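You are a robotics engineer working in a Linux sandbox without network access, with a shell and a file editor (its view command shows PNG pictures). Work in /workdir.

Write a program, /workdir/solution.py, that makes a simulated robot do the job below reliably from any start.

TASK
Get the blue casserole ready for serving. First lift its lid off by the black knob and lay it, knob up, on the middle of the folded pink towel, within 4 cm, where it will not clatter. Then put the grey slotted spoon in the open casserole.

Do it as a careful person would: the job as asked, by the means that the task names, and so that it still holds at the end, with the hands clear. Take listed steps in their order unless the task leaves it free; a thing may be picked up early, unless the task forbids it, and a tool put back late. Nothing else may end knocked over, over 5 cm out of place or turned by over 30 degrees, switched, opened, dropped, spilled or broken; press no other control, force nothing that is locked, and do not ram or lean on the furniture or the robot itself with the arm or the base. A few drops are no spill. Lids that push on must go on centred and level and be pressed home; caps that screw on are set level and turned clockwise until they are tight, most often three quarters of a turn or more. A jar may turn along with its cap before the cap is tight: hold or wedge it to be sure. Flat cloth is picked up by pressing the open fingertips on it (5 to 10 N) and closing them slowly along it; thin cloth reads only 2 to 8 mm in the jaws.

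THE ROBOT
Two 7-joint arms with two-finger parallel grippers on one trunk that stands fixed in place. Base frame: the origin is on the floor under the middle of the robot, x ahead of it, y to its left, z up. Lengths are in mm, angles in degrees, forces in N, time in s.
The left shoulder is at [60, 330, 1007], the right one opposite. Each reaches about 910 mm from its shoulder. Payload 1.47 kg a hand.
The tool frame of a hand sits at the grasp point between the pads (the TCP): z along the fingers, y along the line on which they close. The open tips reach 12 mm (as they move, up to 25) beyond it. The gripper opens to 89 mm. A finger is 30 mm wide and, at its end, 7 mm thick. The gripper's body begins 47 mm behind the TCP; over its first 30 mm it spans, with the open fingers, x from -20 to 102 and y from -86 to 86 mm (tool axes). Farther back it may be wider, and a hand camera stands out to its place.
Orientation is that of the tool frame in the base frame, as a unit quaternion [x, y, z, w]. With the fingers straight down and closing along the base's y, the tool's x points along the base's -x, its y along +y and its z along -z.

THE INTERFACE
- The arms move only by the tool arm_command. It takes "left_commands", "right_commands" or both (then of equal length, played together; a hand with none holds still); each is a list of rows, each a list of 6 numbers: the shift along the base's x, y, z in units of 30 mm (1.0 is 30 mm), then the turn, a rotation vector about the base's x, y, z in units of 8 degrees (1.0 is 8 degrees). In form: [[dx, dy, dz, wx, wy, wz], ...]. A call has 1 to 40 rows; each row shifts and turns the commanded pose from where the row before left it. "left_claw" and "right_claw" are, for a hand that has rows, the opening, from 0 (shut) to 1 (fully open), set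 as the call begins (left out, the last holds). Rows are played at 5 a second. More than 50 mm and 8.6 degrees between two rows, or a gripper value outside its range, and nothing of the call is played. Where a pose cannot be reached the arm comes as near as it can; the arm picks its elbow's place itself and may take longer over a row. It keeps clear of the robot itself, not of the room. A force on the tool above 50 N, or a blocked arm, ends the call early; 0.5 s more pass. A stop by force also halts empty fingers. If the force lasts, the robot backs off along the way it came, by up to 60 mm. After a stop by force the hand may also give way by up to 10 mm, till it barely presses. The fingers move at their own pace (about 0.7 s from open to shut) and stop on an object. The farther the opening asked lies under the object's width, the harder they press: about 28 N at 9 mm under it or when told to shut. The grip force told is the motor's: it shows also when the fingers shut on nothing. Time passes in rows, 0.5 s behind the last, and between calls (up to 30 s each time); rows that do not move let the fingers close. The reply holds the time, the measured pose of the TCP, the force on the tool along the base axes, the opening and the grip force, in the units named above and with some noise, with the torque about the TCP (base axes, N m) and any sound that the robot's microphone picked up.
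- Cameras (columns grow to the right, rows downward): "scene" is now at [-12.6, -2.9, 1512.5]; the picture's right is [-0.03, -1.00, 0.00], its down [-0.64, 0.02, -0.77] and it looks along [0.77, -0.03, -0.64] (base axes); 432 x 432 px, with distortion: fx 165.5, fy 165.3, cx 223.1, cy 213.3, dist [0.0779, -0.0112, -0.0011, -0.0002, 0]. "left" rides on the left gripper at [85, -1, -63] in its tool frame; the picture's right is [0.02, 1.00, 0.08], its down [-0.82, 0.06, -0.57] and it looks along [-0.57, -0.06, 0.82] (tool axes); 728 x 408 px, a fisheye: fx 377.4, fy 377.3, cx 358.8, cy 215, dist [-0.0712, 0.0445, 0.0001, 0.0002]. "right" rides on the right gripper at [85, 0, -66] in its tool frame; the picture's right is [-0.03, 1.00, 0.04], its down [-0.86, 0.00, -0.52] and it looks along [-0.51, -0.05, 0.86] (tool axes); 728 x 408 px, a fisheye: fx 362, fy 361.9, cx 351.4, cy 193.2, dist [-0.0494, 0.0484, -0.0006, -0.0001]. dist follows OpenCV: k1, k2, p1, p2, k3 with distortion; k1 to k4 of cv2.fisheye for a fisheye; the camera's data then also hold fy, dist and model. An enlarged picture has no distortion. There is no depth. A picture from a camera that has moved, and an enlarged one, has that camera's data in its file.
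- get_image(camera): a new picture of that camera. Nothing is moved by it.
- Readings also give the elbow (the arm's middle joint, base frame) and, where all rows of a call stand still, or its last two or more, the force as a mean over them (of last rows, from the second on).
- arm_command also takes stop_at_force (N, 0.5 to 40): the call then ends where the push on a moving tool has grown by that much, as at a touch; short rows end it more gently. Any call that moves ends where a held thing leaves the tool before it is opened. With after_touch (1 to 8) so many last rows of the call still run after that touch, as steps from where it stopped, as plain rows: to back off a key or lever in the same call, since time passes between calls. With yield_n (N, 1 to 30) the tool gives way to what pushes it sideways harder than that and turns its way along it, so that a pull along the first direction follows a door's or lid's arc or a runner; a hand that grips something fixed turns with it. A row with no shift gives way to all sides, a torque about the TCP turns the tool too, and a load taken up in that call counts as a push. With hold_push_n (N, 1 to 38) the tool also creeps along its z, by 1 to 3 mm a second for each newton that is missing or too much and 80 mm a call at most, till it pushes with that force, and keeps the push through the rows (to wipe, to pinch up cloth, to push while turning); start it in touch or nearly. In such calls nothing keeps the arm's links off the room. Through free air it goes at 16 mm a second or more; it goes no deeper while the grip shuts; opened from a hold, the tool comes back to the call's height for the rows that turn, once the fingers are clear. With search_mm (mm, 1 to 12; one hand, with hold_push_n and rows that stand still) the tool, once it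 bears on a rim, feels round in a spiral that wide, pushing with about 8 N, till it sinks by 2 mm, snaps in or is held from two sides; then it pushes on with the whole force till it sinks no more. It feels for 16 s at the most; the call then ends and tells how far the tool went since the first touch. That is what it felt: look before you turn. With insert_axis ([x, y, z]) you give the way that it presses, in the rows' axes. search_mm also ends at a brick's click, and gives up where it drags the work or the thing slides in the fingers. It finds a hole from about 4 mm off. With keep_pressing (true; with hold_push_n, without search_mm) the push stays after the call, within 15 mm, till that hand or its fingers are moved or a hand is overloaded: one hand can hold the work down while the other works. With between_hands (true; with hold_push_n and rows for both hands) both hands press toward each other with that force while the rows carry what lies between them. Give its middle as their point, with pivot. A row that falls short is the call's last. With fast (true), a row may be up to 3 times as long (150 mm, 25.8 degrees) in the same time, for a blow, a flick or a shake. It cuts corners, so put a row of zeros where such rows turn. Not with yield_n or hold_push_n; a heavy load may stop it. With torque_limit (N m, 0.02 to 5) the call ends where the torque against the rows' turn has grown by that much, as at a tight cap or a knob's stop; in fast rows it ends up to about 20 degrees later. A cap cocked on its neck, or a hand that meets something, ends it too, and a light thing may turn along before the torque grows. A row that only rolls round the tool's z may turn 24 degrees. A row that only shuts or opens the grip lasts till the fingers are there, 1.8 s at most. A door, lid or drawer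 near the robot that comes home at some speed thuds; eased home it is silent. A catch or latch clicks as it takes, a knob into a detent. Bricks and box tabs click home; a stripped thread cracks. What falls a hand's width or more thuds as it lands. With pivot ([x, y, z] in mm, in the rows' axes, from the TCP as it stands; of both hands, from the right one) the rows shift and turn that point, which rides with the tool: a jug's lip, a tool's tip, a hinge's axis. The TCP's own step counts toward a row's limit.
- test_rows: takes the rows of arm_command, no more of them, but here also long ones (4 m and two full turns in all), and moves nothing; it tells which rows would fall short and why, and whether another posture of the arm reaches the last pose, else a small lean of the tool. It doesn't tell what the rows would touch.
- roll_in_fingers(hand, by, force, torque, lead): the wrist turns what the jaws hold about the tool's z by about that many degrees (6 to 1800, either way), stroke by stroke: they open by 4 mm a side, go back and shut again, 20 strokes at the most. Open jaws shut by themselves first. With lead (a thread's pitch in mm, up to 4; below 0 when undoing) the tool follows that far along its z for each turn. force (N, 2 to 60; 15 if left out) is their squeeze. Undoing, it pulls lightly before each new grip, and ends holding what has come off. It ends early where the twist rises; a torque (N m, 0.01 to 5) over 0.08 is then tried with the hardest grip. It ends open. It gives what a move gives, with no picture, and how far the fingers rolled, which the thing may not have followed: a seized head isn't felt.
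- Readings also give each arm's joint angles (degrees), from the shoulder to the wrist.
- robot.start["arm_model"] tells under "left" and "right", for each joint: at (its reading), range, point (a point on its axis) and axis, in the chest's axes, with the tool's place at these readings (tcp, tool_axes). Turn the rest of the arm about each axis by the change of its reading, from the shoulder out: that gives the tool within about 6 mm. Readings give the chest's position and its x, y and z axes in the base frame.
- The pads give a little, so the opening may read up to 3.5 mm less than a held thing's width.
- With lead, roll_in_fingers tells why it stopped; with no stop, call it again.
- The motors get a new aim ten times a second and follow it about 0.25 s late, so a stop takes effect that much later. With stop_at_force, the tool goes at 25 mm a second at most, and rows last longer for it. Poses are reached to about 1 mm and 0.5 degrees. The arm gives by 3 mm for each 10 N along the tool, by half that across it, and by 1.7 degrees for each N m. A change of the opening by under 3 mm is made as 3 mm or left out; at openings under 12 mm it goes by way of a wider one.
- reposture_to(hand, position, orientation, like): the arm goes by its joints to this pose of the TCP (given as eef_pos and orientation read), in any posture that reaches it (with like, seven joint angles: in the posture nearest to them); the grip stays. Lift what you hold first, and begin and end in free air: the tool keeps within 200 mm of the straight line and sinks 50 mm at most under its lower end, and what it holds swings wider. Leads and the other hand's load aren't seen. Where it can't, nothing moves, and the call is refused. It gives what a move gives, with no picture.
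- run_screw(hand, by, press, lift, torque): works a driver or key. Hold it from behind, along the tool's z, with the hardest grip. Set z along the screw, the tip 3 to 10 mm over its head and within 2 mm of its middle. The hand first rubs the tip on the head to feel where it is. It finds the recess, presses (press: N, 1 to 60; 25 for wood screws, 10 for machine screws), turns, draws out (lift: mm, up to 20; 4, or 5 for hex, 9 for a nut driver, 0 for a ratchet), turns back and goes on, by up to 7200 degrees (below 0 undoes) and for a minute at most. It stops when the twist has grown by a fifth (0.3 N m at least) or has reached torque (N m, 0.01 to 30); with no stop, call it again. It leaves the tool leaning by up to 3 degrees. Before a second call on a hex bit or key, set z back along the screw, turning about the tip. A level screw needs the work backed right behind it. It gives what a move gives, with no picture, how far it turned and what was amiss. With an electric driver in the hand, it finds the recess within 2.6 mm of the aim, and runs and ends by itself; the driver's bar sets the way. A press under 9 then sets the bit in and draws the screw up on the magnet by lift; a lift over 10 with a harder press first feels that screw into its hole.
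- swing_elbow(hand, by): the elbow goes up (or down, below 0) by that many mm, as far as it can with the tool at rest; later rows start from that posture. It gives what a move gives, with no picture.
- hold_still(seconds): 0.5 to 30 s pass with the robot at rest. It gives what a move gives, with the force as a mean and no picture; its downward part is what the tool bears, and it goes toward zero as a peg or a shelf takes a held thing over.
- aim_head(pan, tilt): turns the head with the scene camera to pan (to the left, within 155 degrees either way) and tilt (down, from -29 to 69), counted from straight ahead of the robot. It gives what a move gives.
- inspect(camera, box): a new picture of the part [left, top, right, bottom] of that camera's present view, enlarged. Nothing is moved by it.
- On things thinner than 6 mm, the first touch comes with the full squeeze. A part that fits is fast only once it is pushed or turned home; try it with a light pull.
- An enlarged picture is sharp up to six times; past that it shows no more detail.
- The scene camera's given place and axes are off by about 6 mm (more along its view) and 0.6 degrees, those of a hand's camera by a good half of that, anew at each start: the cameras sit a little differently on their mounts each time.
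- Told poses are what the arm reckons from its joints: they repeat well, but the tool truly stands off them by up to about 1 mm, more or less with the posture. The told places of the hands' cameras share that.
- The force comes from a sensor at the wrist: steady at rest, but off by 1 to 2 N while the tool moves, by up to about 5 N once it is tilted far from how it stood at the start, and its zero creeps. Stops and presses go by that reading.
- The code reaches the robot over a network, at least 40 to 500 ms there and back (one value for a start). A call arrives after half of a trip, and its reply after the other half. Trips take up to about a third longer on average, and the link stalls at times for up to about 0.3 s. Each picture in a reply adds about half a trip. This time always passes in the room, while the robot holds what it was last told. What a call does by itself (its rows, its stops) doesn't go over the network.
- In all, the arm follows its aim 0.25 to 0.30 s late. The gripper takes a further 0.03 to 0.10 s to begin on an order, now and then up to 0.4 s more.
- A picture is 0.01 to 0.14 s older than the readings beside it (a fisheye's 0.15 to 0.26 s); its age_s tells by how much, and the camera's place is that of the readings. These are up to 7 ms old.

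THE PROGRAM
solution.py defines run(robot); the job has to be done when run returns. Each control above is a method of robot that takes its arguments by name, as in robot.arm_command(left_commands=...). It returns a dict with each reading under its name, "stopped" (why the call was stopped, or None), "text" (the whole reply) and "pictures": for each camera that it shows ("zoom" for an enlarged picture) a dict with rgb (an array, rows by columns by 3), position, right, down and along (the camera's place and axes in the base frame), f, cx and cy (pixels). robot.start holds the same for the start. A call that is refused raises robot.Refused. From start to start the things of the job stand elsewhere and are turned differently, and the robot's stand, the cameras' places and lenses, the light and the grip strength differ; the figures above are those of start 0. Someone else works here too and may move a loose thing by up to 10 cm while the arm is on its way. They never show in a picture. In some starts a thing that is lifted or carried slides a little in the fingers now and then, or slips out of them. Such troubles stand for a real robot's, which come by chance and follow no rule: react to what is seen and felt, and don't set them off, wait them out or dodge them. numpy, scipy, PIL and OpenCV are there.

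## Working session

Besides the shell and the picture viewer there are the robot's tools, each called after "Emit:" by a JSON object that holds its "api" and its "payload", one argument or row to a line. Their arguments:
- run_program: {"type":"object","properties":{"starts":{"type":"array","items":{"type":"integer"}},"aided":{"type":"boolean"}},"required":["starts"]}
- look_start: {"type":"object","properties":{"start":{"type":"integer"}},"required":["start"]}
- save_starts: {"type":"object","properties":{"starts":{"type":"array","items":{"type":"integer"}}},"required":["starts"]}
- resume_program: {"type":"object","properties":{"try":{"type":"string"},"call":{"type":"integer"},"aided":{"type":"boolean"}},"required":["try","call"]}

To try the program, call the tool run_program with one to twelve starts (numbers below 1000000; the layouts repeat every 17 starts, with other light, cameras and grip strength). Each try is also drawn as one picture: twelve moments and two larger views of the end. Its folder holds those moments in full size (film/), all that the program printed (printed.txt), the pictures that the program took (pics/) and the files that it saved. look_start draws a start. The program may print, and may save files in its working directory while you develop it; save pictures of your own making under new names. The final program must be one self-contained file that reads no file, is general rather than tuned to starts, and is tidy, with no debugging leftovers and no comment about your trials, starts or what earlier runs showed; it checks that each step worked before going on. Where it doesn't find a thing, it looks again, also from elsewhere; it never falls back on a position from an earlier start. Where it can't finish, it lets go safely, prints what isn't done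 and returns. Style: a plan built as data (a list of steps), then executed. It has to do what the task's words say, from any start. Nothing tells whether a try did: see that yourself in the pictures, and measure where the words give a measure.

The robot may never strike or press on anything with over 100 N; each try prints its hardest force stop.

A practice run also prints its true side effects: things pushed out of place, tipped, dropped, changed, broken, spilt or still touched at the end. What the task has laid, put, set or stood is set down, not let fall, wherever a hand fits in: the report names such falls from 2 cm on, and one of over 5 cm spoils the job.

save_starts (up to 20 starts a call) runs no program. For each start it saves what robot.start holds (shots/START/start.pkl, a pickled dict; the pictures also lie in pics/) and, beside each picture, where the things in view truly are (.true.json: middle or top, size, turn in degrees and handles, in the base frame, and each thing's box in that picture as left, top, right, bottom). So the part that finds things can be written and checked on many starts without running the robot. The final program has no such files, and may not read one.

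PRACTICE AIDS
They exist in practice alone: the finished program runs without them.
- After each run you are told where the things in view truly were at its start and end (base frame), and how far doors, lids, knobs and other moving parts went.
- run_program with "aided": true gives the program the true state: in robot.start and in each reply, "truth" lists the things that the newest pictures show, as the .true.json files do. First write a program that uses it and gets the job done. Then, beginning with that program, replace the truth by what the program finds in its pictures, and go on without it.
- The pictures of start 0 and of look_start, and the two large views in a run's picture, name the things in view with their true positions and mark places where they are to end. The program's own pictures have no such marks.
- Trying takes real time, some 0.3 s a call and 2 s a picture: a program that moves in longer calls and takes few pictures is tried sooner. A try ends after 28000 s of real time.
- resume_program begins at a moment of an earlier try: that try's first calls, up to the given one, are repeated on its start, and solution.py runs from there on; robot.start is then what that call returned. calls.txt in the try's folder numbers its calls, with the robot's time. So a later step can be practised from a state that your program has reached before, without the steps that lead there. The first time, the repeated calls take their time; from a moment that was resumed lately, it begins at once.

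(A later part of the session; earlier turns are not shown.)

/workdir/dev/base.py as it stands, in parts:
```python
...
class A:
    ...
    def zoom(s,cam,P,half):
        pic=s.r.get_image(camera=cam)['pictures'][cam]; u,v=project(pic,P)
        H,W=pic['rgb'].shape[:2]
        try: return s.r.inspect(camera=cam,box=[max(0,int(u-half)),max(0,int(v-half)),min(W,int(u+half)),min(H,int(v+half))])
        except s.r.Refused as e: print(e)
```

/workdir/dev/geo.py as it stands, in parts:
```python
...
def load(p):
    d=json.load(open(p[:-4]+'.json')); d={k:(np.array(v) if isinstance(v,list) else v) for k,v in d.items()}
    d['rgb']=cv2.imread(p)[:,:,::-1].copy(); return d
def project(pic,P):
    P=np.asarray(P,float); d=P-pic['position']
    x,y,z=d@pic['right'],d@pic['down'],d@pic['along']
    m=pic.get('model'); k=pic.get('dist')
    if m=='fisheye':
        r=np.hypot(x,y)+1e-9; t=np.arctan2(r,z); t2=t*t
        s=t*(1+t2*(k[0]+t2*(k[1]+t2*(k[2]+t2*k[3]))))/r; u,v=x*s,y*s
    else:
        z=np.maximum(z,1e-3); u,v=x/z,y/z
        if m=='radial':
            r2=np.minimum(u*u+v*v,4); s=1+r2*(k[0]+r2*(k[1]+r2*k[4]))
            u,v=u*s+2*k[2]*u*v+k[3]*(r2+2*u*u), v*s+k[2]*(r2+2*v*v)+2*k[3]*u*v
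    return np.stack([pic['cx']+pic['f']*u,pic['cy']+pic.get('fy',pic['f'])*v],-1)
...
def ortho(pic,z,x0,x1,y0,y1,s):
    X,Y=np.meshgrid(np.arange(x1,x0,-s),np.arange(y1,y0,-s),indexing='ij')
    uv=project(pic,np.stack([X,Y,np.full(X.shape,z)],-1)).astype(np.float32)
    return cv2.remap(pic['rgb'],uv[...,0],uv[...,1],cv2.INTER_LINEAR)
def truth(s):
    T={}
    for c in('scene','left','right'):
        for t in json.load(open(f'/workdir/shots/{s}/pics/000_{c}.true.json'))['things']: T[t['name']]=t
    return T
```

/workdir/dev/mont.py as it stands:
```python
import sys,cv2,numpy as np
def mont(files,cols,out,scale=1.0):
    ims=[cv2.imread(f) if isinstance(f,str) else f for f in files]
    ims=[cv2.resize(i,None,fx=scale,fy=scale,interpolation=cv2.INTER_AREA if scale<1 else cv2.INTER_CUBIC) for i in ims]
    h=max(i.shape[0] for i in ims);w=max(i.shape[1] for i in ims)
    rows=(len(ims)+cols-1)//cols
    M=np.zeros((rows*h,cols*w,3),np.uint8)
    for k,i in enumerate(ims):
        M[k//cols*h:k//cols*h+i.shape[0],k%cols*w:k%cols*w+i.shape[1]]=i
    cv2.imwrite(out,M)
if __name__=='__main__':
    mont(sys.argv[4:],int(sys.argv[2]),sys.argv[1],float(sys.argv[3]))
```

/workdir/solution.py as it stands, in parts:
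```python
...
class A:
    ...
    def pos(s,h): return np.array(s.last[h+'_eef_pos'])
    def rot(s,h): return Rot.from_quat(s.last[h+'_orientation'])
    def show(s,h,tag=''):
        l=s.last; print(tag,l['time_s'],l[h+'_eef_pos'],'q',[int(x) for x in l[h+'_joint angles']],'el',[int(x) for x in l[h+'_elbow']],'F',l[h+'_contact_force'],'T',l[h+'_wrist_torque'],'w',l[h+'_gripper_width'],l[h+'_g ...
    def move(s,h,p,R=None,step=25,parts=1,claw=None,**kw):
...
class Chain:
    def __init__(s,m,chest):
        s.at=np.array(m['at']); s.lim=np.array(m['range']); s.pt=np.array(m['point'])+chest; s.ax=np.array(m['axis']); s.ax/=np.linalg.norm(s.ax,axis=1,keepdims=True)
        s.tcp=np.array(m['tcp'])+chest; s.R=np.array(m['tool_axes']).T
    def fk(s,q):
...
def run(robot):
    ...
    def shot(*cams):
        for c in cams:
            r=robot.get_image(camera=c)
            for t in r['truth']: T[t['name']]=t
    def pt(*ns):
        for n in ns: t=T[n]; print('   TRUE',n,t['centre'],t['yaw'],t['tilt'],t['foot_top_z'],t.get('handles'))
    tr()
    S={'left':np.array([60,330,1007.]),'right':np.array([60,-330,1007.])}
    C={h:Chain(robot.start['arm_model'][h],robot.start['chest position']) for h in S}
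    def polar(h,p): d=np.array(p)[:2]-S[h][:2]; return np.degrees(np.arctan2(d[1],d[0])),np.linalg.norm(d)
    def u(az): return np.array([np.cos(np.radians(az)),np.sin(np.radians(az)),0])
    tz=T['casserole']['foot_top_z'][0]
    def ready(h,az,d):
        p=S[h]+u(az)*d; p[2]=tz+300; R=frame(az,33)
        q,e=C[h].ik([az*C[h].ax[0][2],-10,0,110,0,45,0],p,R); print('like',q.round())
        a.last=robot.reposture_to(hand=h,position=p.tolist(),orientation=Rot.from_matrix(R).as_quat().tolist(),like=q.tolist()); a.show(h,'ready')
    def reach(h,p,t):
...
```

```bash
cd /workdir; sed -e 's/\["[a-z]* joints allow.*//' -e 's/, /,/g' runs/006_start6/printed.txt | cut -c1-175 | head -50
```

```text
like [  0. -29.   0. 125.   0.  51.   0.]
ready 3.8 [510.2,330.0,1164.3] q [0,-29,0,124,0,51,0] el [-36,329,1289] F [0.5,-0.1,0.1] T [0.01,0.08,0.0] w 88.7 0.0 None []
like [ 23.  -2.  -0. 100.  -0.  49.  -0.]
ready 7.5 [603.1,-99.7,1163.4] q [33,-2,-10,100,0,48,0] el [99,-315,1302] F [-0.1,0.1,-0.1] T [0.0,-0.02,-0.01] w 88.7 0.1 None []
 10.3 [686.6,-296.3,1129.2] q [21,5,-19,97,3,44,-2] el [137,-318,1293] F [-0.2,0.0,-0.1] T [0.0,-0.03,-0.01] w 88.7 0.1 None 
 12.9 [664.7,-73.7,1130.5] q [30,11,-8,89,2,46,-1] el [157,-281,1283] F [-0.4,-0.3,0.2] T [0.02,-0.03,-0.01] w 88.7 0.1 None 
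 14.5 [728.1,-45.5,1127.9] q [28,27,-7,66,4,53,-1] el [223,-250,1243] F [0.0,0.0,-0.4] T [0.0,-0.02,-0.01] w 88.7 0.1 None 
tilt 35 grasp [ 757.42302721  -33.94293147 1035.33150569]
 16.0 [757.2,-34.2,1075.5] q [29,32,-9,68,8,43,-4] el [240,-239,1224] F [-0.2,0.0,-0.6] T [0.01,-0.06,-0.02] w 62.1 0.0 None 
tilt 35 grasp [ 757.42302721  -33.94293147 1035.33150569]
 17.0 [757.5,-34.5,1075.9] q [29,33,-10,68,7,43,-3] el [241,-236,1225] F [-0.4,0.0,-0.1] T [0.0,-0.05,-0.03] w 62.1 0.1 None 
 18.6 [757.6,-32.8,1041.1] q [29,33,-9,73,7,38,-4] el [242,-235,1223] F [-0.3,0.1,0.0] T [-0.01,-0.04,-0.02] w 62.1 0.0 None 
 22.2 [757.5,-34.4,1028.5] q [29,33,-9,75,8,36,-4] el [242,-235,1223] F [-0.5,0.2,0.6] T [-0.02,-0.05,-0.04] w 62.1 0.2 stopped in row 14 (right hand): the force on the tool c
 23.2 [757.9,-34.3,1034.8] q [29,33,-9,73,8,38,-4] el [243,-236,1222] F [-0.2,-0.1,-0.3] T [0.02,-0.04,-0.01] w 62.1 0.1 None 
claw 25.0 [757.5,-34.2,1035.3] q [29,33,-8,73,8,38,-4] el [242,-237,1221] F [0.6,1.4,-0.2] T [0.19,-0.03,0.27] w 40.8 27.6 None 
 27.8 [758.2,-34.3,1075.2] q [29,33,-9,67,7,44,-3] el [243,-238,1222] F [0.1,0.0,-11.9] T [-0.02,0.04,-0.01] w 40.8 27.9 None 
claw 29.2 [758.1,-34.2,1074.9] q [29,33,-9,67,7,44,-3] el [243,-238,1222] F [-0.2,-0.1,-11.7] T [-0.01,0.02,-0.02] w 40.8 27.9 None 
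   TRUE casserole lid [763.0,-33.0,1039.0] -1.0 1 [1006.0,1071.0] [[762.0,-33.0,1063.0]]
 33.0 [716.9,-294.9,1075.1] q [19,11,-17,100,6,33,-4] el [165,-309,1285] F [-0.5,0.4,-12.1] T [-0.01,-0.02,-0.02] w 40.8 28.2 None 
   TRUE casserole lid [722.0,-295.0,1039.0] -20.0 2 [1005.0,1073.0] [[722.0,-295.0,1063.0]]
 35.3 [718.6,-293.7,1000.7] q [18,15,-16,107,8,22,-5] el [182,-304,1277] F [0.0,0.1,-11.5] T [-0.02,0.05,-0.02] w 40.8 27.9 None 
 38.3 [718.3,-293.9,985.7] q [17,16,-15,109,9,20,-6] el [187,-304,1273] F [0.9,0.0,-8.8] T [-0.1,-0.01,0.02] w 40.8 27.8 stopped in row 11 (right hand): the force on the tool 
claw 39.7 [718.3,-293.9,985.7] q [17,16,-15,109,9,20,-6] el [187,-304,1273] F [0.3,0.1,-9.0] T [-0.11,0.0,0.01] w 40.8 27.8 None 
   TRUE casserole lid [723.0,-294.0,950.0] -21.0 0 [920.0,980.0] [[723.0,-294.0,974.0]]
   TRUE folded hand towel [723.0,-294.0,891.0] -12.0 0 [855.0,928.0] None
claw 42.5 [718.3,-293.8,983.5] q [17,16,-15,109,10,20,-6] el [189,-304,1274] F [-0.3,-0.1,-0.1] T [0.0,-0.04,0.01] w 70.0 0.1 None 
   TRUE casserole lid [723.0,-294.0,950.0] -21.0 0 [920.0,980.0] [[723.0,-294.0,974.0]]
 43.9 [717.9,-293.5,1053.2] q [18,12,-16,102,6,30,-4] el [169,-309,1283] F [0.0,-0.1,-0.3] T [0.0,-0.03,0.0] w 70.0 0.0 None 
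 45.4 [687.4,-296.5,1128.8] q [18,5,-16,97,3,43,-2] el [138,-319,1293] F [0.0,0.1,-0.6] T [-0.01,-0.03,-0.02] w 70.0 0.1 None 
   TRUE casserole lid [723.0,-294.0,950.0] -21.0 0 [920.0,980.0] [[723.0,-294.0,974.0]]
   TRUE folded hand towel [723.0,-294.0,891.0] -12.0 0 [855.0,928.0] None
 50.5 [719.3,-10.1,1127.9] q [16,29,16,67,-11,48,5] el [235,262,1238] F [0.4,-0.1,0.1] T [0.02,0.05,-0.02] w 88.7 0.0 None 
 53.3 [653.6,230.2,1128.3] q [0,0,9,103,0,43,0] el [111,321,1300] F [0.4,-0.1,-0.1] T [0.03,0.05,0.0] w 88.7 0.1 None 
 54.8 [723.8,218.3,1128.5] q [1,14,9,84,-3,47,2] el [184,317,1277] F [0.6,-0.1,0.0] T [0.01,0.07,-0.01] w 88.7 0.0 None 
tilt 10 grasp [660.05011113 201.42568383 889.69014961]
 57.4 [660.8,201.5,1039.5] q [7,19,7,82,-6,68,22] el [205,304,1265] F [0.2,0.1,0.2] T [-0.02,0.04,-0.01] w 43.5 0.0 None 
 59.2 [659.2,201.4,939.1] q [7,22,6,95,-7,53,23] el [216,303,1259] F [0.3,-0.4,0.0] T [0.06,0.04,0.0] w 43.5 0.1 None 
tilt 10 grasp [660.05011113 201.42568383 889.69014961]
 60.2 [660.6,201.2,939.9] q [7,22,6,95,-7,53,23] el [216,303,1258] F [0.1,-0.2,0.0] T [0.03,0.0,0.01] w 43.5 0.1 None 
 61.8 [660.6,201.2,901.6] q [7,24,6,98,-8,48,24] el [227,302,1251] F [0.2,-0.2,0.1] T [0.04,0.03,0.0] w 43.5 0.0 None 
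 64.8 [660.4,201.5,890.0] q [7,25,6,99,-8,46,24] el [229,302,1250] F [0.1,0.1,0.9] T [0.03,0.05,0.0] w 43.5 1.1 stopped in row 11 (left hand): the force on the tool changed by
 65.6 [660.5,201.5,892.1] q [7,25,6,99,-8,46,23] el [228,302,1249] F [0.3,0.0,0.1] T [0.0,0.04,-0.01] w 43.5 0.1 None 
claw 67.2 [660.6,201.4,892.2] q [7,25,6,99,-8,46,23] el [228,302,1249] F [0.4,-0.2,0.1] T [0.01,0.01,-0.01] w 24.5 27.6 None 
   TRUE slotted spoon [760.0,212.0,876.0] 6.0 0 [864.0,888.0] [[656.0,201.0,873.0]]
 70.2 [659.9,200.7,1050.8] q [7,19,7,80,-5,70,21] el [206,303,1265] F [0.2,-0.1,-1.0] T [0.01,0.08,0.0] w 24.5 27.3 None 
claw 71.7 [660.1,201.0,1051.5] q [7,19,7,80,-6,70,21] el [206,303,1265] F [0.5,-0.1,-0.8] T [0.02,0.14,0.0] w 24.5 28.2 None 
   TRUE slotted spoon [759.0,211.0,1035.0] 6.0 0 [1022.0,1047.0] [[656.0,200.0,1032.0]]
 73.7 [656.8,137.8,1091.9] q [16,48,7,23,-7,109,13] el [301,250,1162] F [0.3,0.0,-1.0] T [0.02,0.09,-0.01] w 24.5 27.5 None ['left hand out of reach,approached as far as the a
   TRUE slotted spoon [751.0,130.0,1057.0] -5.0 11 [1013.0,1101.0] [[649.0,139.0,1074.0]]
 75.0 [656.8,137.2,1091.1] q [16,48,7,24,-7,109,13] el [300,251,1163] F [0.3,-0.3,-0.6] T [0.05,0.09,0.01] w 24.5 28.5 None ['left hand out of reach,approached as far as the a
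```

```bash
cd /workdir; ls runs/006_start6/pics/*.png | tail -n +4 | xargs -n1 basename | tr '\n' ' '; python3 dev/mont.py dev/m1.png 5 0.5 $(ls runs/006_start6/pics/*.png | tail -n +4)
```

```text
002_left.png 005_right.png 006_scene.png 008_right.png 011_right.png 013_right.png 015_right.png 017_right.png 020_right.png 025_right.png 028_right.png 029_scene.png 031_left.png 032_right.png 033_scene.png 035_right.png 039_right.png 041_right.png 045_right.png 046_scene.png 048_left.png 051_left.png 053_left.png 055_left.png 058_left.png 060_left.png 062_left.png 067_left.png 071_left.png 072_scene.png 074_left.png 075_right.png 076_scene.png 078_left.png 099_left.png 101_left.png 102_right.png 104_scene.png 106_left.png 
```

View /workdir/dev/m1.png

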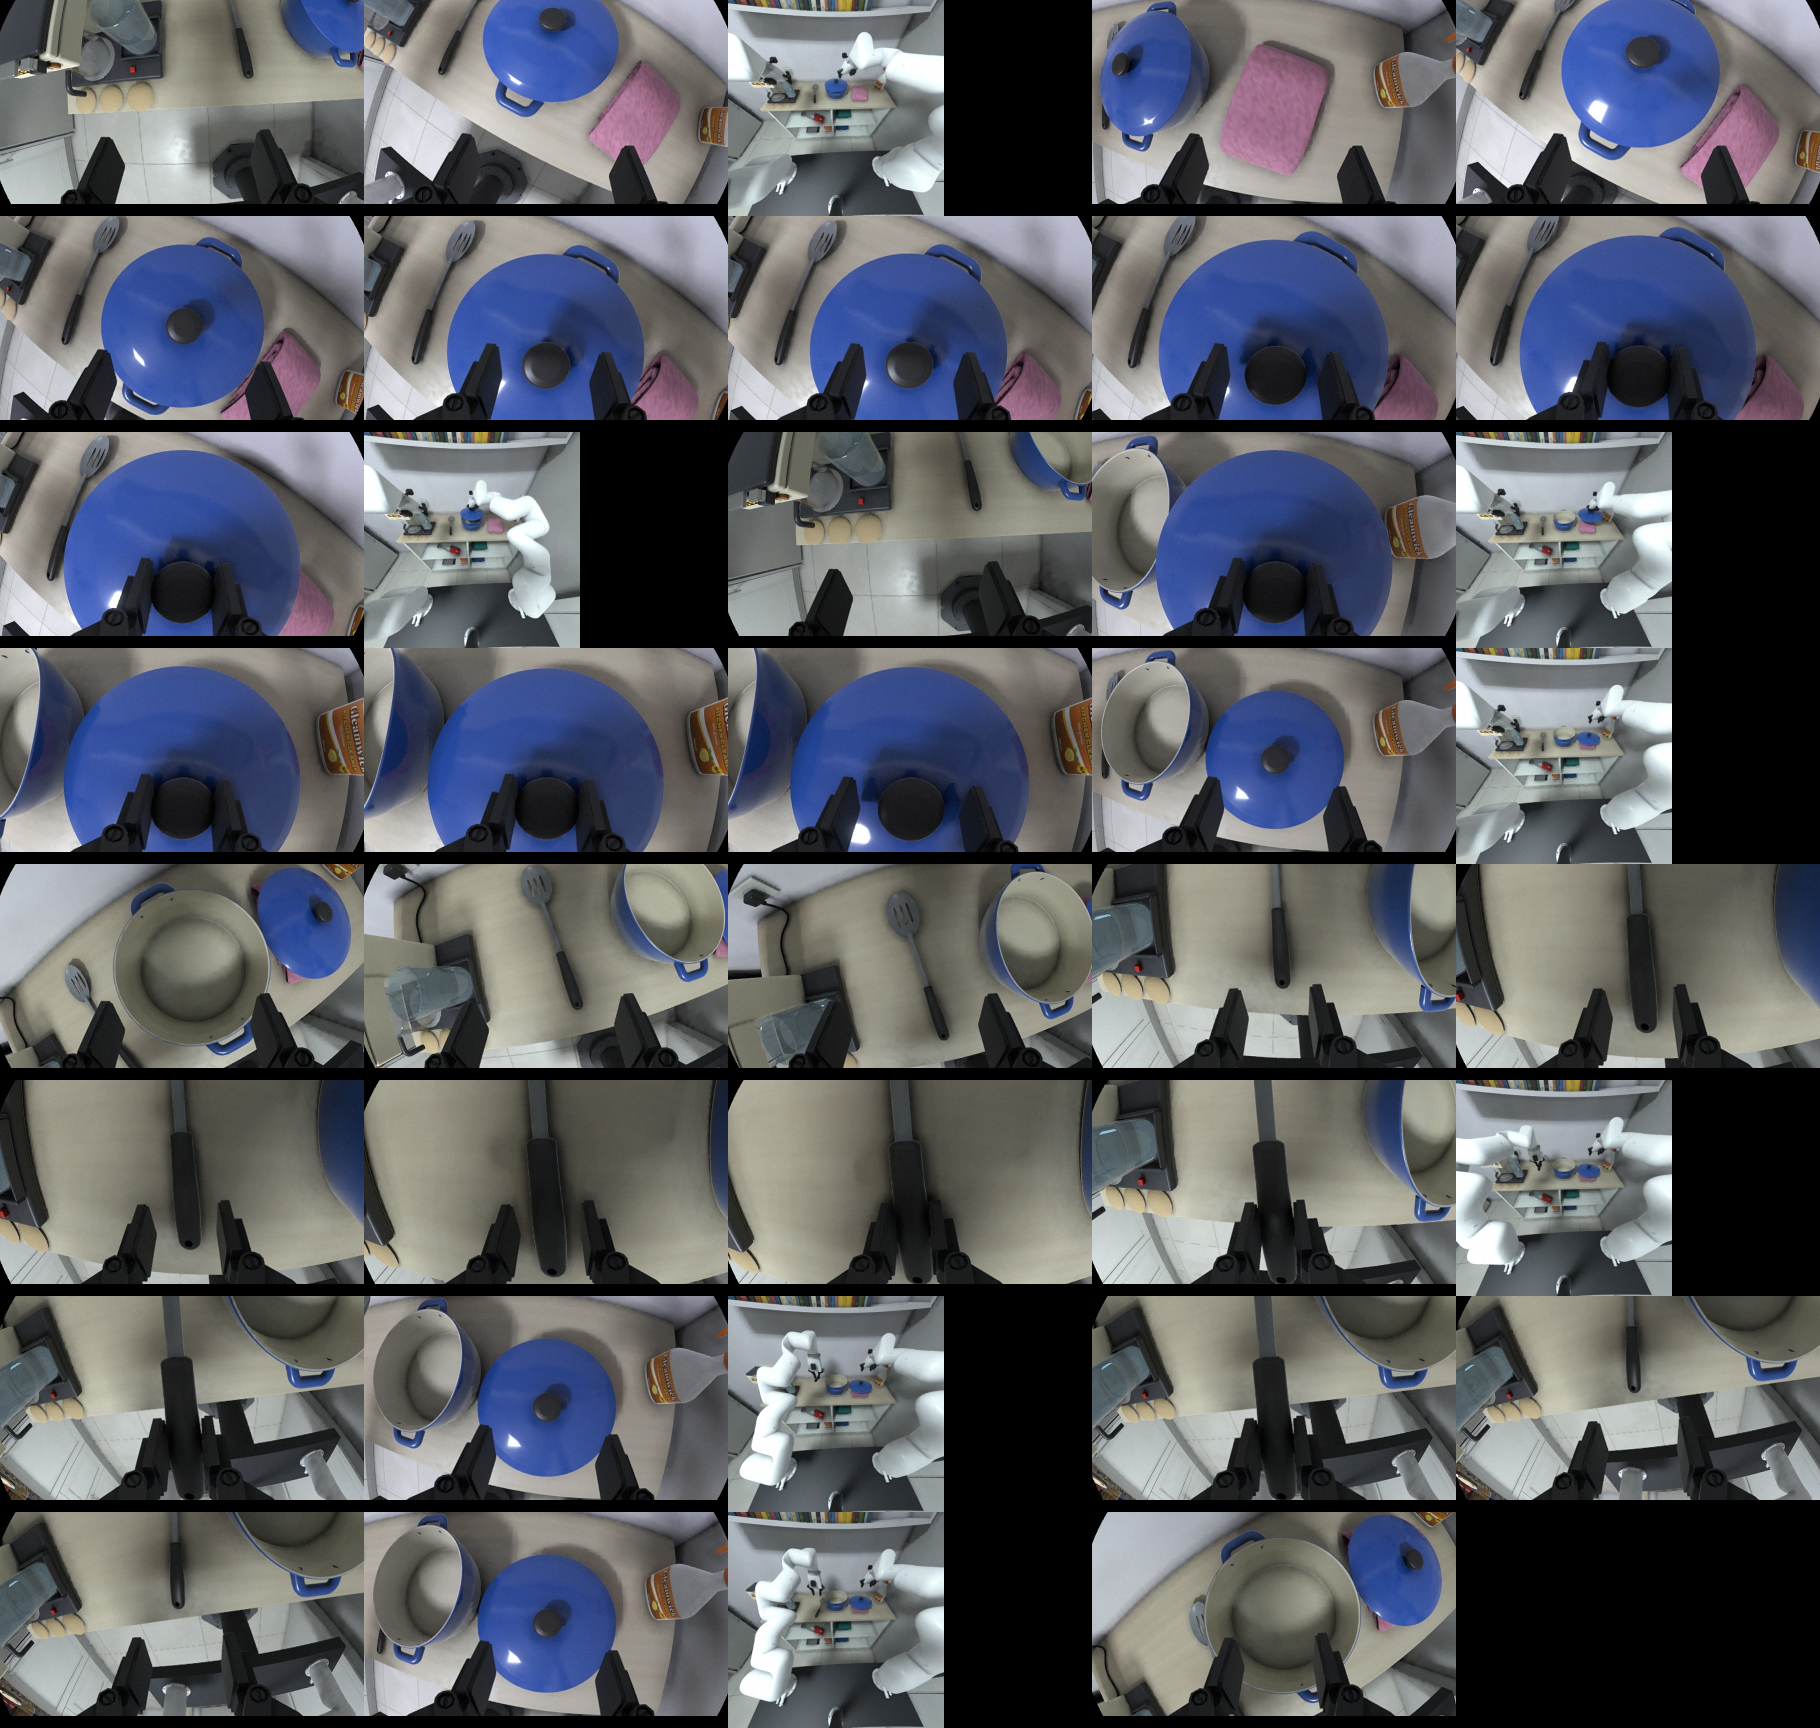

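```bash
cd /workdir/dev; cat > t1.py <<'E'
from geo import *
from mont import mont
import glob,os
def ring(c,r,z,n=60):
    a=np.linspace(0,2*np.pi,n); return np.c_[c[0]+r*np.cos(a),c[1]+r*np.sin(a),np.full(n,z)]
ims=[]
def draw(p,c,R,tz,prof):
    im=p['rgb'][:,:,::-1].copy()
    for r,z in prof:
        for u in project(p,ring(c,r*R,tz+z*R)): cv2.circle(im,(int(round(u[0])),int(round(u[1]))),1,(0,0,255),-1)
    return im
prof=[(0.86,0),(0.92,0.07),(0.991,0.9),(1,0.93),(0.167,1.29)]
p=load(sorted(glob.glob('../runs/005_start0/pics/*zoom.png'))[1]); ims.append(draw(p,(631,-4),116.5,859,prof+[(0.5,1.09)])[:480])
p=load('../runs/006_start6/pics/048_left.png'); ims.append(draw(p,(762,-32),122.5,864,[(0.991,0.9),(0.8,0.04)]))
p=load('../runs/006_start6/pics/045_right.png'); ims.append(draw(p,(762,-32),122.5,864,prof[:3]))
def grid(im,s):
    im=im[:,:,::-1].copy()
    for k in range(0,im.shape[0],int(50/s)): im[k,::4]=(0,0,255)
    for k in range(0,im.shape[1],int(50/s)): im[::4,k]=(0,0,255)
    return im
ims.append(grid(ortho(load('../runs/006_start6/pics/008_right.png'),905,723-150,723+150,-294-150,-294+150,0.625),0.625))
ims.append(np.rot90(grid(ortho(load('../runs/006_start6/pics/053_left.png'),874,759-200,759+200,212-100,212+100,0.625),0.625)).copy())
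ims.append(cv2.convertScaleAbs(load('../runs/006_start6/pics/055_left.png')['rgb'][:,:,::-1],alpha=2))
mont(ims,3,'m1.png',0.85)
E
python3 t1.py
```

```text
(no output)
```

View /workdir/dev/m1.png

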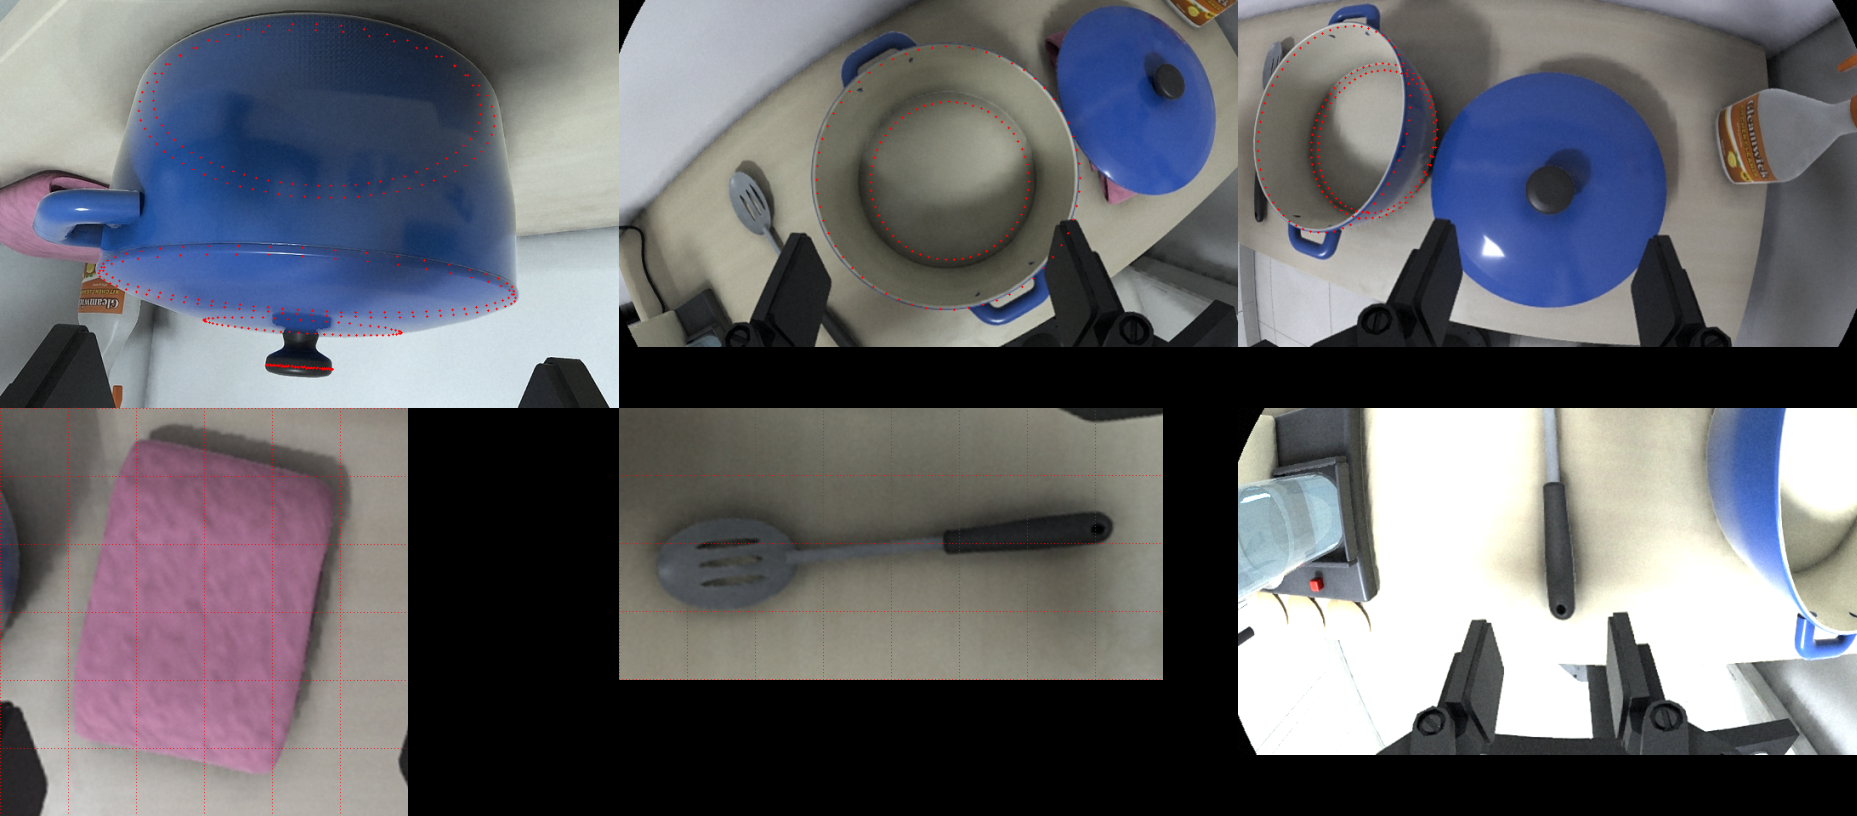

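```bash
cd /workdir; mkdir -p src; cat > src/1_head.py <<'E'
"""Get the blue casserole ready for serving.

The lid is lifted by its knob and laid on the pink towel; then the slotted spoon is leant in the
pot, bowl on the bottom and grip on the rim. Things are found by fitting their outlines to the
pictures, and moves are checked on a model of the arms before they are made. PLAN, at the end,
lists the steps. Lengths are in mm, angles in degrees, forces in N; poses are 4 x 4 matrices.
"""
from collections import Counter, namedtuple
from itertools import product

import cv2
import numpy as np
from scipy.spatial import cKDTree
from scipy.spatial.transform import Rotation

# The casserole's shape in radii of its lid. Rings are (radius, height).
USUAL_RADIUS = 120.0
RIM_HEIGHT, KNOB_HEIGHT = 0.906, 1.292                       # over the worktop, with the lid on
POT_RINGS = [(0.91, 0.0), (0.94, 0.07), (0.99, RIM_HEIGHT)]
INNER_RIM, INNER_FLOOR = (0.96, RIM_HEIGHT), (0.89, 0.04)
KNOB_RINGS = [(0.14, 0.045), (0.165, 0.015), (0.16, -0.03)]  # from the middle of the knob's head
LID_RINGS = [(1.0, -0.38), (0.98, -0.35), (0.5, -0.21), (0.1, -0.16)]
LID_DEPTH, DOME_DEPTH = 0.442, 0.175                         # foot, and dome beside the knob

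USUAL_TOWEL = (226.0, 162.0)
TOWEL_HEIGHT = 56.0

# The spoon's frame lies in the middle of its grip, x toward the bowl and z up.
GRIP_HALF, GRIP_HEIGHT, GRIP_WIDTH = 60.0, 9.0, 24.0
BOWL_MIDDLE, BOWL_HALF = 214.0, (50.0, 33.0)
BOWL_FOOT = np.array([254.0, 0.0, 2.0])                      # what it stands on when it leans

# The hands.
FULL_OPENING, KNOB_OPENING, SPOON_OPENING = 89.0, 64.0, 46.0
FINGER_HALF = 15.0
CAMERA_PLACE = np.array([85.0, 0.0, -64.0])
VIEW_TILT = 33.0        # at this tilt a hand's camera looks straight down
VIEW_HEIGHT = 365.0     # of that camera over the worktop
WRIST_BACK, WRIST_ASIDE, ARM_SPAN = 247.0, 76.0, 638.0
CLUTTER_HEIGHT = 270.0  # assumed for whatever else stands on the worktop
UP = np.array([0.0, 0.0, 1.0])


class Setback(Exception):
    """A step didn't do what it should."""


# ---------------------------------------------------------------- geometry

def length(v):
    return np.linalg.norm(v, axis=-1)


def unit(v):
    return v / (length(v)[..., None] + 1e-9)


def heading(angle):
    return np.array([np.cos(np.radians(angle)), np.sin(np.radians(angle)), 0.0])


def bearing(v):
    return np.degrees(np.arctan2(v[1], v[0]))


def wrapped(angle):
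    return (angle + 180.0) % 360.0 - 180.0


def apart(a, b):
    """The level distance between points."""
    return length(a[..., :2] - b[..., :2])


def at_height(point, z):
    return np.array([point[0], point[1], z])


def turned(yaw=0.0, pitch=0.0, roll=0.0):
    return Rotation.from_euler("ZYX", [yaw, pitch, roll], degrees=True).as_matrix()


def pose(place=(0.0, 0.0, 0.0), axes=np.eye(3)):
    matrix = np.eye(4)
    matrix[:3, :3], matrix[:3, 3] = axes, place
    return matrix


def raised(matrix, by):
    return pose(UP * by) @ matrix


def placed(matrix, points):
    """Points given in a frame, or in each of a stack of frames, as points of the base frame."""
    return points @ np.swapaxes(matrix[..., :3, :3], -1, -2) + matrix[..., None, :3, 3]


def slant(matrix):
    return np.degrees(np.arccos(np.clip(matrix[2, 2], -1, 1)))


def hand_axes(yaw, tilt):
    """Fingers down and tilted toward yaw, with the camera on the upper side."""
    return turned(yaw, -tilt, 180.0)


def difference(a, b):
    """The shift and the rotation vector that lead from pose a to pose b."""
    return b[:3, 3] - a[:3, 3], Rotation.from_matrix(b[:3, :3] @ a[:3, :3].T).as_rotvec(degrees=True)


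def between(a, b, share):
    shift, turn = difference(a, b)
    part = Rotation.from_rotvec(turn * share, degrees=True).as_matrix()
    return pose(a[:3, 3] + shift * share, part @ a[:3, :3])


def strides(a, b, shift, turn):
    """How many steps of that shift and turn it takes from pose a to pose b."""
    whole_shift, whole_turn = difference(a, b)
    return max(length(whole_shift) / shift, length(whole_turn) / turn, 1e-3)


CIRCLE = np.array([heading(a) for a in range(0, 360, 12)])


def rings(profile, radius):
    return np.concatenate([(CIRCLE * r + UP * z) * radius for r, z in profile])


def climb(score, start, steps, halvings=3):
    """The values near start that score best, by a pattern search."""
    best, top = np.array(start, float), score(np.array(start, float))
    moves = np.concatenate([np.diag(steps), -np.diag(steps)]).astype(float)
    moves = moves[moves.any(axis=1)]
    for _ in range(halvings + 1):
        for _ in range(25):
            before = top
            for move in moves:
                value = score(best + move)
                if value > top:
                    best, top = best + move, value
            if top == before:
                break
        moves /= 2
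    return best


E
cat > src/2_vision.py <<'E'
# ---------------------------------------------------------------- pictures

class View:
    """A picture with its camera, its colours, and the pixels that the robot doesn't hide."""

    def __init__(self, picture, camera, arms, offset):
        self.data = picture
        self.place = np.array(picture["position"], float) + offset
        self.axes = np.array([picture["right"], picture["down"], picture["along"]], float)
        self.focus = np.array([picture["f"], picture.get("fy", picture["f"])])
        self.middle = np.array([picture["cx"], picture["cy"]])
        rgb = cv2.GaussianBlur(np.asarray(picture["rgb"], np.float32), (0, 0), 0.8) + 4
        self.size = np.array(rgb.shape[1::-1])
        red, green, blue = rgb.transpose(2, 0, 1)
        high, low = rgb.max(axis=2), rgb.min(axis=2)
        self.blue = (blue > 1.5 * red) & (blue > 1.17 * green)
        self.pink = (red * blue > 1.45 * green ** 2) & (red > 0.85 * blue) & (blue > 0.45 * red)
        self.gaudy = (high > 2.4 * low) & ~self.blue & ~self.pink
        # Logarithms of the colours and of a lightness that is low for black and grey alone.
        self.tones = np.log(np.dstack([rgb, high + 1.5 * (high - low)]))
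        self.clear = np.ones(rgb.shape[:2], np.uint8)
        for arm in arms:
            self.mask_arm(arm, own=arm.side == camera)

    def mask_arm(self, arm, own):
        if own:
            for box in finger_boxes(arm.opening):
                self.clear[self.outline(placed(arm.tool, box)) > 0] = 0
            return
        for middle, radius in zip(*arm.balls(arm.joints, arm.opening)):
            sight = unit(middle - self.place)
            if sight @ self.axes[2] > 0.3:
                across = unit(np.cross(sight, self.axes[1]))
                disc = CIRCLE[:, :2] @ np.array([across, np.cross(sight, across)])
                self.clear[self.outline(middle + disc * (radius + 8)) > 0] = 0

    def pixels(self, points):
        x, y, z = np.moveaxis((points - self.place) @ self.axes.T, -1, 0)
        k = self.data.get("dist")
        if self.data.get("model") == "fisheye":
            r = np.hypot(x, y) + 1e-9
            t = np.arctan2(r, z)
            scale = t * np.polyval([k[3], k[2], k[1], k[0], 1], t * t) / r
        else:
            scale = 1 / np.maximum(z, 1.0)
            if k is not None:
                scale = scale * np.polyval([k[4], k[1], k[0], 1], np.minimum((x * x + y * y) * scale ** 2, 3))
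        return np.stack([x * scale, y * scale], axis=-1) * self.focus + self.middle

    def ray(self, pixel):
        flat = ((np.asarray(pixel, float) - self.middle) / self.focus).reshape(1, 1, 2)
        if "dist" in self.data:
            lens = cv2.fisheye if self.data.get("model") == "fisheye" else cv2
            flat = lens.undistortPoints(flat, np.eye(3), np.array(self.data["dist"], float))
        return unit(np.append(flat.ravel(), 1.0) @ self.axes)

    def down_to(self, ray, z):
        return self.place + ray * (z - self.place[2]) / ray[2]

    def sample(self, layer, points):
        """A layer's values at a two-dimensional array of points; zero outside the picture."""
        where = self.pixels(points).astype(np.float32)
        return cv2.remap(np.asarray(layer, np.float32), where, None, cv2.INTER_LINEAR)

    def shows(self, points):
        return self.sample(self.clear, points) > 0.99

    def outline(self, points):
        """The pixels that a convex body with these corners covers."""
        corners = np.rint(np.clip(self.pixels(points), -4000, 4000) * 8).astype(np.int32)
        return cv2.fillConvexPoly(np.zeros_like(self.clear), cv2.convexHull(corners), 1, shift=3)

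    def patches(self, colour):
        """The rays to the largest patches of a colour under the horizon, and their angular radii."""
        mask = cv2.morphologyEx(colour * self.clear, cv2.MORPH_OPEN, disc_kernel(3))
        _, _, stats, middles = cv2.connectedComponentsWithStats(mask)
        found = []
        for i in 1 + np.argsort(-stats[1:, cv2.CC_STAT_AREA])[:3]:
            ray, radius = self.ray(middles[i]), np.sqrt(stats[i, cv2.CC_STAT_AREA] / np.pi)
            if radius > 4 and ray[2] < -0.2:
                found.append((ray, length(self.ray(middles[i] + [radius, 0]) - ray)))
        return found


def disc_kernel(across):
    return cv2.getStructuringElement(cv2.MORPH_ELLIPSE, (across, across))


def level_grid(middle, z, half, cell):
    line = np.arange(-half, half, cell)
    y, x = np.meshgrid(middle[1] + line, middle[0] + line, indexing="ij")
    return np.stack([x, y, np.full(x.shape, z)], axis=-1)


class Match:
    """Compares a body's outline with the pixels of its colour, in several views at once."""

    def __init__(self, views, colour, unknown=None):
        self.votes = []
        for view in views:
            votes = np.where(colour(view), 1.0, -1.0) * view.clear
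            if unknown:
                votes[unknown(view) > 0] = 0
            self.votes.append((view, votes.astype(np.float32)))

    def covered(self, body, hole):
        for view, votes in self.votes:
            mask = view.outline(body)
            if hole is not None:
                mask[view.outline(hole) > 0] = 0
            yield votes[mask > 0], (length(body.mean(axis=0) - view.place) / view.focus[0]) ** 2

    def score(self, body, hole=None):
        return sum(votes.sum() for votes, _ in self.covered(body, hole))

    def confirms(self, body, area, share, hole=None):
        """Whether so many square mm of the body, and that share of what shows of it, have its colour."""
        good, bad = sum(np.array([(votes > 0).sum(), (votes < 0).sum()]) * size
                        for votes, size in self.covered(body, hole))
        return good > area and good > share * (good + bad)


# ---------------------------------------------------------------- casserole and towel

def find_closed_pot(views):
    """The middle of the covered casserole's foot, roughly, or None."""
    shape = rings(POT_RINGS + [(r, z + KNOB_HEIGHT) for r, z in LID_RINGS], USUAL_RADIUS)
    match = Match(views, lambda view: view.blue)
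    guesses = [view.place + ray * stretch * USUAL_RADIUS / spread - UP * 0.6 * USUAL_RADIUS
               for view in views for ray, spread in view.patches(view.blue)
               for stretch in np.arange(0.6, 1.15, 0.03)]
    guesses = [foot for foot in guesses if length(foot[:2]) < 1300]
    if not guesses:
        return None

    def score(foot):
        return match.score(shape + foot)
    foot = climb(score, max(guesses, key=score), [12, 12, 12])
    return foot if match.confirms(shape + foot, 25000, 0.75) else None


def find_open_pot(views, world):
    """The middle of the open casserole's foot, from its blue outer wall, or None."""
    wall, mouth = rings(POT_RINGS, world.radius), rings([INNER_RIM], world.radius)
    lid = placed(world.lid, rings(LID_RINGS + [(1.0, -0.47), (1.0, -0.3)], world.radius * 1.06))
    match = Match(views, lambda view: view.blue, lambda view: view.outline(lid))

    def score(foot):
        return match.score(wall + foot, mouth + foot)
    guesses = [world.pot + [x, y, 0] for x, y in product(range(-125, 126, 25), repeat=2)]
    foot = climb(score, max(guesses, key=score), [10, 10, 0])
    return foot if match.confirms(wall + foot, 4000, 0.7, mouth + foot) else None


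def find_pot_yaw(view, world):
    """The direction of the casserole's two handles, seen from above."""
    bar = np.array([[x, y, 0.8] for x in (-1.2, 1.2) for y in np.linspace(-0.22, 0.22, 7)]) * world.radius
    yaws = np.arange(0, 180, 4)
    points = np.array([placed(pose(world.pot, turned(yaw)), bar) for yaw in yaws])
    return yaws[np.argmax(view.sample((view.blue - 0.3) * view.clear, points).sum(axis=1))]


def spot_knob(view, near, z):
    """Where a dark spot with blue round it appears on the level z, or None."""
    cell = 3.0
    grid = level_grid(near, z, 450, cell)
    clear = view.sample(view.clear, grid)
    blue = view.sample(view.blue * view.clear, grid)
    if blue.sum() * cell ** 2 < 3000:
        return None
    lightness = view.sample(view.tones[..., 3], grid)
    dark = (lightness < np.median(lightness[blue > 0.5]) - 0.3) * (clear - blue)
    ring = disc_kernel(41) - np.pad(disc_kernel(27), 7)

    def mean(layer, kernel):
        return cv2.filter2D(layer, -1, kernel / kernel.sum())
    blue_round = mean(blue, ring) / np.maximum(mean(clear, ring), 0.5)
    score = mean(dark, disc_kernel(13)) * (blue_round > 0.6) * blue_round
    best = np.unravel_index(np.argmax(cv2.GaussianBlur(score, (0, 0), 2)), score.shape)
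    return grid[best] if score[best] > 0.3 else None


def knob_fit(views, radius, guess, steps):
    """The middle of the knob's head near a guess, or None."""
    head = rings(KNOB_RINGS, radius)
    match = Match(views, lambda view: ~view.blue)
    knob = climb(lambda place: match.score(head + place), guess, steps)
    lid = Match(views, lambda view: view.blue)
    surround = head * [2.2, 2.2, 1] + knob
    if match.confirms(head + knob, 600 * len(views), 0.85) and lid.confirms(surround, 1000, 0.7, head + knob):
        return knob
    return None


def lid_fit(views, knob, radius, level):
    """The pose of the lid round its knob, and its radius, which is measured only on a level lid."""
    match = Match(views, lambda view: view.blue)

    def frame(values):
        return pose(knob, turned(0, values[0], values[1]))

    def score(values):
        return match.score(placed(frame(values), rings(LID_RINGS, values[2])))
    best = climb(score, [0, 0, radius], [0, 0, 3] if level else [6, 6, 0])
    return frame(best), best[2]


def find_knob(views, near, radius):
    """The middle of the knob's head from two views of one camera, or None."""
    spots = [spot_knob(view, near, near[2]) for view in views]
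    if any(spot is None for spot in spots):
        return None
    rays = [unit(spot - view.place) for spot, view in zip(spots, views)]
    across = [np.eye(3) - np.outer(ray, ray) for ray in rays]
    crossing = np.linalg.lstsq(sum(across), sum(a @ view.place for a, view in zip(across, views)), rcond=None)[0]
    return knob_fit(views, radius, crossing, [1, 1, 2]) if abs(crossing[2] - near[2]) < 130 else None


Towel = namedtuple("Towel", "middle yaw size")


def find_towel(views, table, size=None):
    """The folded towel, or None. Its size is measured too where none is given."""
    match = Match(views, lambda view: view.pink, lambda view: cv2.dilate(view.blue.astype(np.uint8), disc_kernel(5)))

    def body(values):
        x, y, yaw, long, wide = values
        corners = [[sx * (long / 2 - inset - cx), sy * (wide / 2 - inset - cy), z]
                   for sx, sy, (cx, cy) in product((-1, 1), (-1, 1), ((0, 10), (10, 0)))
                   for inset, z in ((0, 8), (0, 38), (14, TOWEL_HEIGHT))]
        return placed(pose([x, y, table], turned(yaw)), np.array(corners))

    def score(values):
        return match.score(body(values))
    spots = [view.down_to(ray, table + 40) for view in views for ray, _ in view.patches(view.pink)[:2]]
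    guesses = [[*(spot + unit(spot * [1, 1, 0]) * behind)[:2], yaw, *(size or USUAL_TOWEL)]
               for spot in spots for behind in (0, 45, 90, 135) for yaw in range(0, 180, 30)]
    if not guesses:
        return None
    starts = sorted(guesses, key=score)[-4:]
    best = max((climb(score, start, [16, 16, 8, 0, 0], 1) for start in starts), key=score)
    best = climb(score, best, [4, 4, 2] + ([0, 0] if size else [4, 4]), 2)
    if not match.confirms(body(best), 2500, 0.6):
        return None
    return Towel(at_height(best, table + TOWEL_HEIGHT), best[2], tuple(best[3:]))


# ---------------------------------------------------------------- spoon

Spoon = namedtuple("Spoon", "pose scale")


def spoon_edges(gap=2.5):
    """Pairs of points just inside and outside the spoon's outline, and the part that each is on."""
    edges = [((-GRIP_HALF, 0, 0), (-1, 0, 0), 0)]
    edges += [((GRIP_HALF, y, 2), (1, 0, 0), 0) for y in (-4, 0, 4)]
    for side in (-1, 1):
        edges += [((x, side * np.interp(x, [-30, 0, 60], [11.5, 11.3, 8]), 0), (0, side, 0), 0)
                  for x in np.linspace(-48, 54, 12)]
        edges += [((x, side * 5, 3), (0, side, 0), 1) for x in np.linspace(68, 155, 9)]
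    edges += [((BOWL_MIDDLE + x * BOWL_HALF[0], y * BOWL_HALF[1], 9), unit(np.array([x / 1.5, y, 0])), 2)
              for x, y, _ in CIRCLE if x > -0.96]
    points, outward, parts = (np.array(column) for column in zip(*edges))
    return points - gap * outward, points + gap * outward, parts


SPOON_INSIDE, SPOON_OUTSIDE, SPOON_PARTS = spoon_edges()


def spoon_contrast(view, frames):
    """For scaled frames: how clearly each edge point shows, from 0 to 1, and whether it is in view."""
    inside, outside = placed(frames, SPOON_INSIDE), placed(frames, SPOON_OUTSIDE)
    step = view.sample(view.tones, outside) - view.sample(view.tones, inside)
    darker = np.tanh(np.maximum(step[..., 3], 0) / 0.7)
    greyer = np.tanh((np.abs(step[..., 1]) + 2 * np.maximum(step[..., 0] - step[..., 2], 0)) / 0.35)
    return np.where(SPOON_PARTS == 0, darker, greyer), view.shows(inside) & view.shows(outside)


def spoon_scores(views, spoons):
    frames = np.array([spoon.pose @ np.diag([spoon.scale] * 3 + [1]) for spoon in spoons])
    return np.mean([np.where(shown, contrast, 0.3).mean(axis=1)
                    for contrast, shown in (spoon_contrast(view, frames) for view in views)], axis=0)


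def spoon_shows(view, spoon):
    """Whether the black grip shows where it should, and the grey shaft or bowl with it."""
    contrast, shown = spoon_contrast(view, (spoon.pose @ np.diag([spoon.scale] * 3 + [1]))[None])
    parts = [contrast[shown & (SPOON_PARTS == part)] for part in range(3)]
    grey = [part.mean() for part in parts[1:] if part.size >= 6]
    return parts[0].size >= 10 and parts[0].mean() > 0.5 and (not grey or np.mean(grey) > 0.42)


def dark_bars(view, near, z):
    """The two ends of each dark bar that might be the spoon's grip, as they appear on the level z."""
    cell = 2.0
    grid = level_grid(near, z, 600, cell)
    shown = view.shows(grid)
    lightness = np.where(shown, view.sample(view.tones[..., 3], grid), 0).astype(np.float32)
    depth = cv2.morphologyEx(lightness, cv2.MORPH_BLACKHAT, disc_kernel(29)) * shown
    bars = []
    for limit, across in product((0.45, 0.7, 0.95, 1.2), (7, 9)):
        mask = cv2.morphologyEx((depth > limit).astype(np.uint8), cv2.MORPH_CLOSE, disc_kernel(3))
        mask = cv2.morphologyEx(mask, cv2.MORPH_OPEN, disc_kernel(across))
        for contour in cv2.findContours(mask, cv2.RETR_LIST, cv2.CHAIN_APPROX_SIMPLE)[0]:
            middle, sides, angle = cv2.minAreaRect(contour)
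            long, wide = max(sides) * cell, min(sides) * cell
            if 70 < long < 240 and 12 < wide < min(50, long / 2.8):
                half = heading(angle if sides[0] > sides[1] else angle + 90) * (long + cell) / 2
                middle = grid[0, 0] + np.append(middle, 0) * cell
                if all(length(middle - (a + b) / 2) > 4 for a, b in bars):
                    bars.append((middle - half, middle + half))
    return bars


def spoon_through(butt, neck, scale):
    """The spoon whose grip points from butt to neck and meets the shaft at neck."""
    along = unit(neck - butt)
    return Spoon(pose(neck - along * GRIP_HALF * scale, turned(bearing(along), -np.degrees(np.arcsin(along[2])))), scale)


def spoon_fit(views, spoon, in_depth, sized=False):
    """The spoon moved a little to where its outline fits best."""
    def varied(values):
        shift, (yaw, pitch, growth) = values[:3], values[3:]
        return Spoon(spoon.pose @ pose(shift, turned(yaw, pitch)), np.clip(spoon.scale + growth, 0.85, 1.15))
    steps = [4, 2, 4 * in_depth, 1, 3 * in_depth, 0.02 * sized]
    return varied(climb(lambda values: spoon_scores(views, [varied(values)])[0], np.zeros(6), steps))


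def find_spoon(views, near, table, scale=None, lying=True):
    """The spoon, lying on the worktop or else at any height and slope, or None."""
    view, low = views[0], table + GRIP_HEIGHT
    bars = dark_bars(view, near, low) + ([] if lying else dark_bars(view, near, low + 110))
    heights = [(0, 0)] if lying else [(z + rise, z) for z in range(0, 150, 6) for rise in range(-72, 97, 8)
                                      if z + rise >= 0 and z - 1.5 * rise > -25]
    scales = [scale] if scale else np.arange(0.88, 1.1, 0.03) if lying else [1.0]
    starts = []
    for bar in bars:
        for butt, neck in (bar, bar[::-1]):
            ends = [(view.down_to(butt - view.place, low + a), view.down_to(neck - view.place, low + b))
                    for a, b in heights]
            spoons = [spoon_through(a, b, s) for a, b in ends for s in scales if 70 < length(a - b) < 150]
            if lying:
                spoons = [Spoon(s.pose @ pose([x, 0, 0], turned(yaw)), s.scale)
                          for s in spoons for x in (-8, 0, 8, 16) for yaw in (-2, 0, 2)]
            if spoons:
                scores = spoon_scores(views, spoons)
                starts.append((scores.max(), spoons[np.argmax(scores)]))
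    starts.sort(key=lambda start: -start[0])
    fits = [spoon_fit(views, spoon, len(views) > 1, scale is None) for _, spoon in starts[:4]]
    fits = [spoon for spoon in fits if all(spoon_shows(v, spoon) for v in views)]
    return fits[np.argmax(spoon_scores(views, fits))] if fits else None


def find_clutter(overhead, front, world):
    """Points of the worktop where something dark or gaudy stands that isn't part of the job."""
    grid = level_grid(world.pot, world.table + 10, 800, 5.0)

    def marks(view):
        shown, lightness = view.shows(grid), view.sample(view.tones[..., 3], grid)
        usual = np.percentile(view.tones[..., 3][view.clear > 0], 60)
        return shown & ((lightness < usual - 0.8) | (view.sample(view.gaudy, grid) > 0.5)), shown
    taken, _ = marks(overhead)
    confirmed, shown = marks(front)
    taken &= (cv2.dilate(confirmed.astype(np.uint8), disc_kernel(5)) > 0) | ~shown
    points = grid[cv2.morphologyEx(taken.astype(np.uint8), cv2.MORPH_OPEN, disc_kernel(3)) > 0]
    own = [(world.pot, world.radius + 35), (world.lid[:3, 3], world.radius + 10), (world.towel.middle, 115)]
    if world.spoon:
        own += [(middle, radius + 15) for middle, radius in zip(*spoon_balls(world.spoon))]
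    front_edge = min(length(middle[:2]) - radius for middle, radius in own) + 35
    points = points[length(points[:, :2]) > front_edge]
    for middle, radius in own:
        points = points[apart(points, middle) > radius]
    return points[:, :2]


def spoon_balls(spoon):
    along = np.array([-50.0, -15, 20, 55, 95, 135, 195, 232]) * spoon.scale
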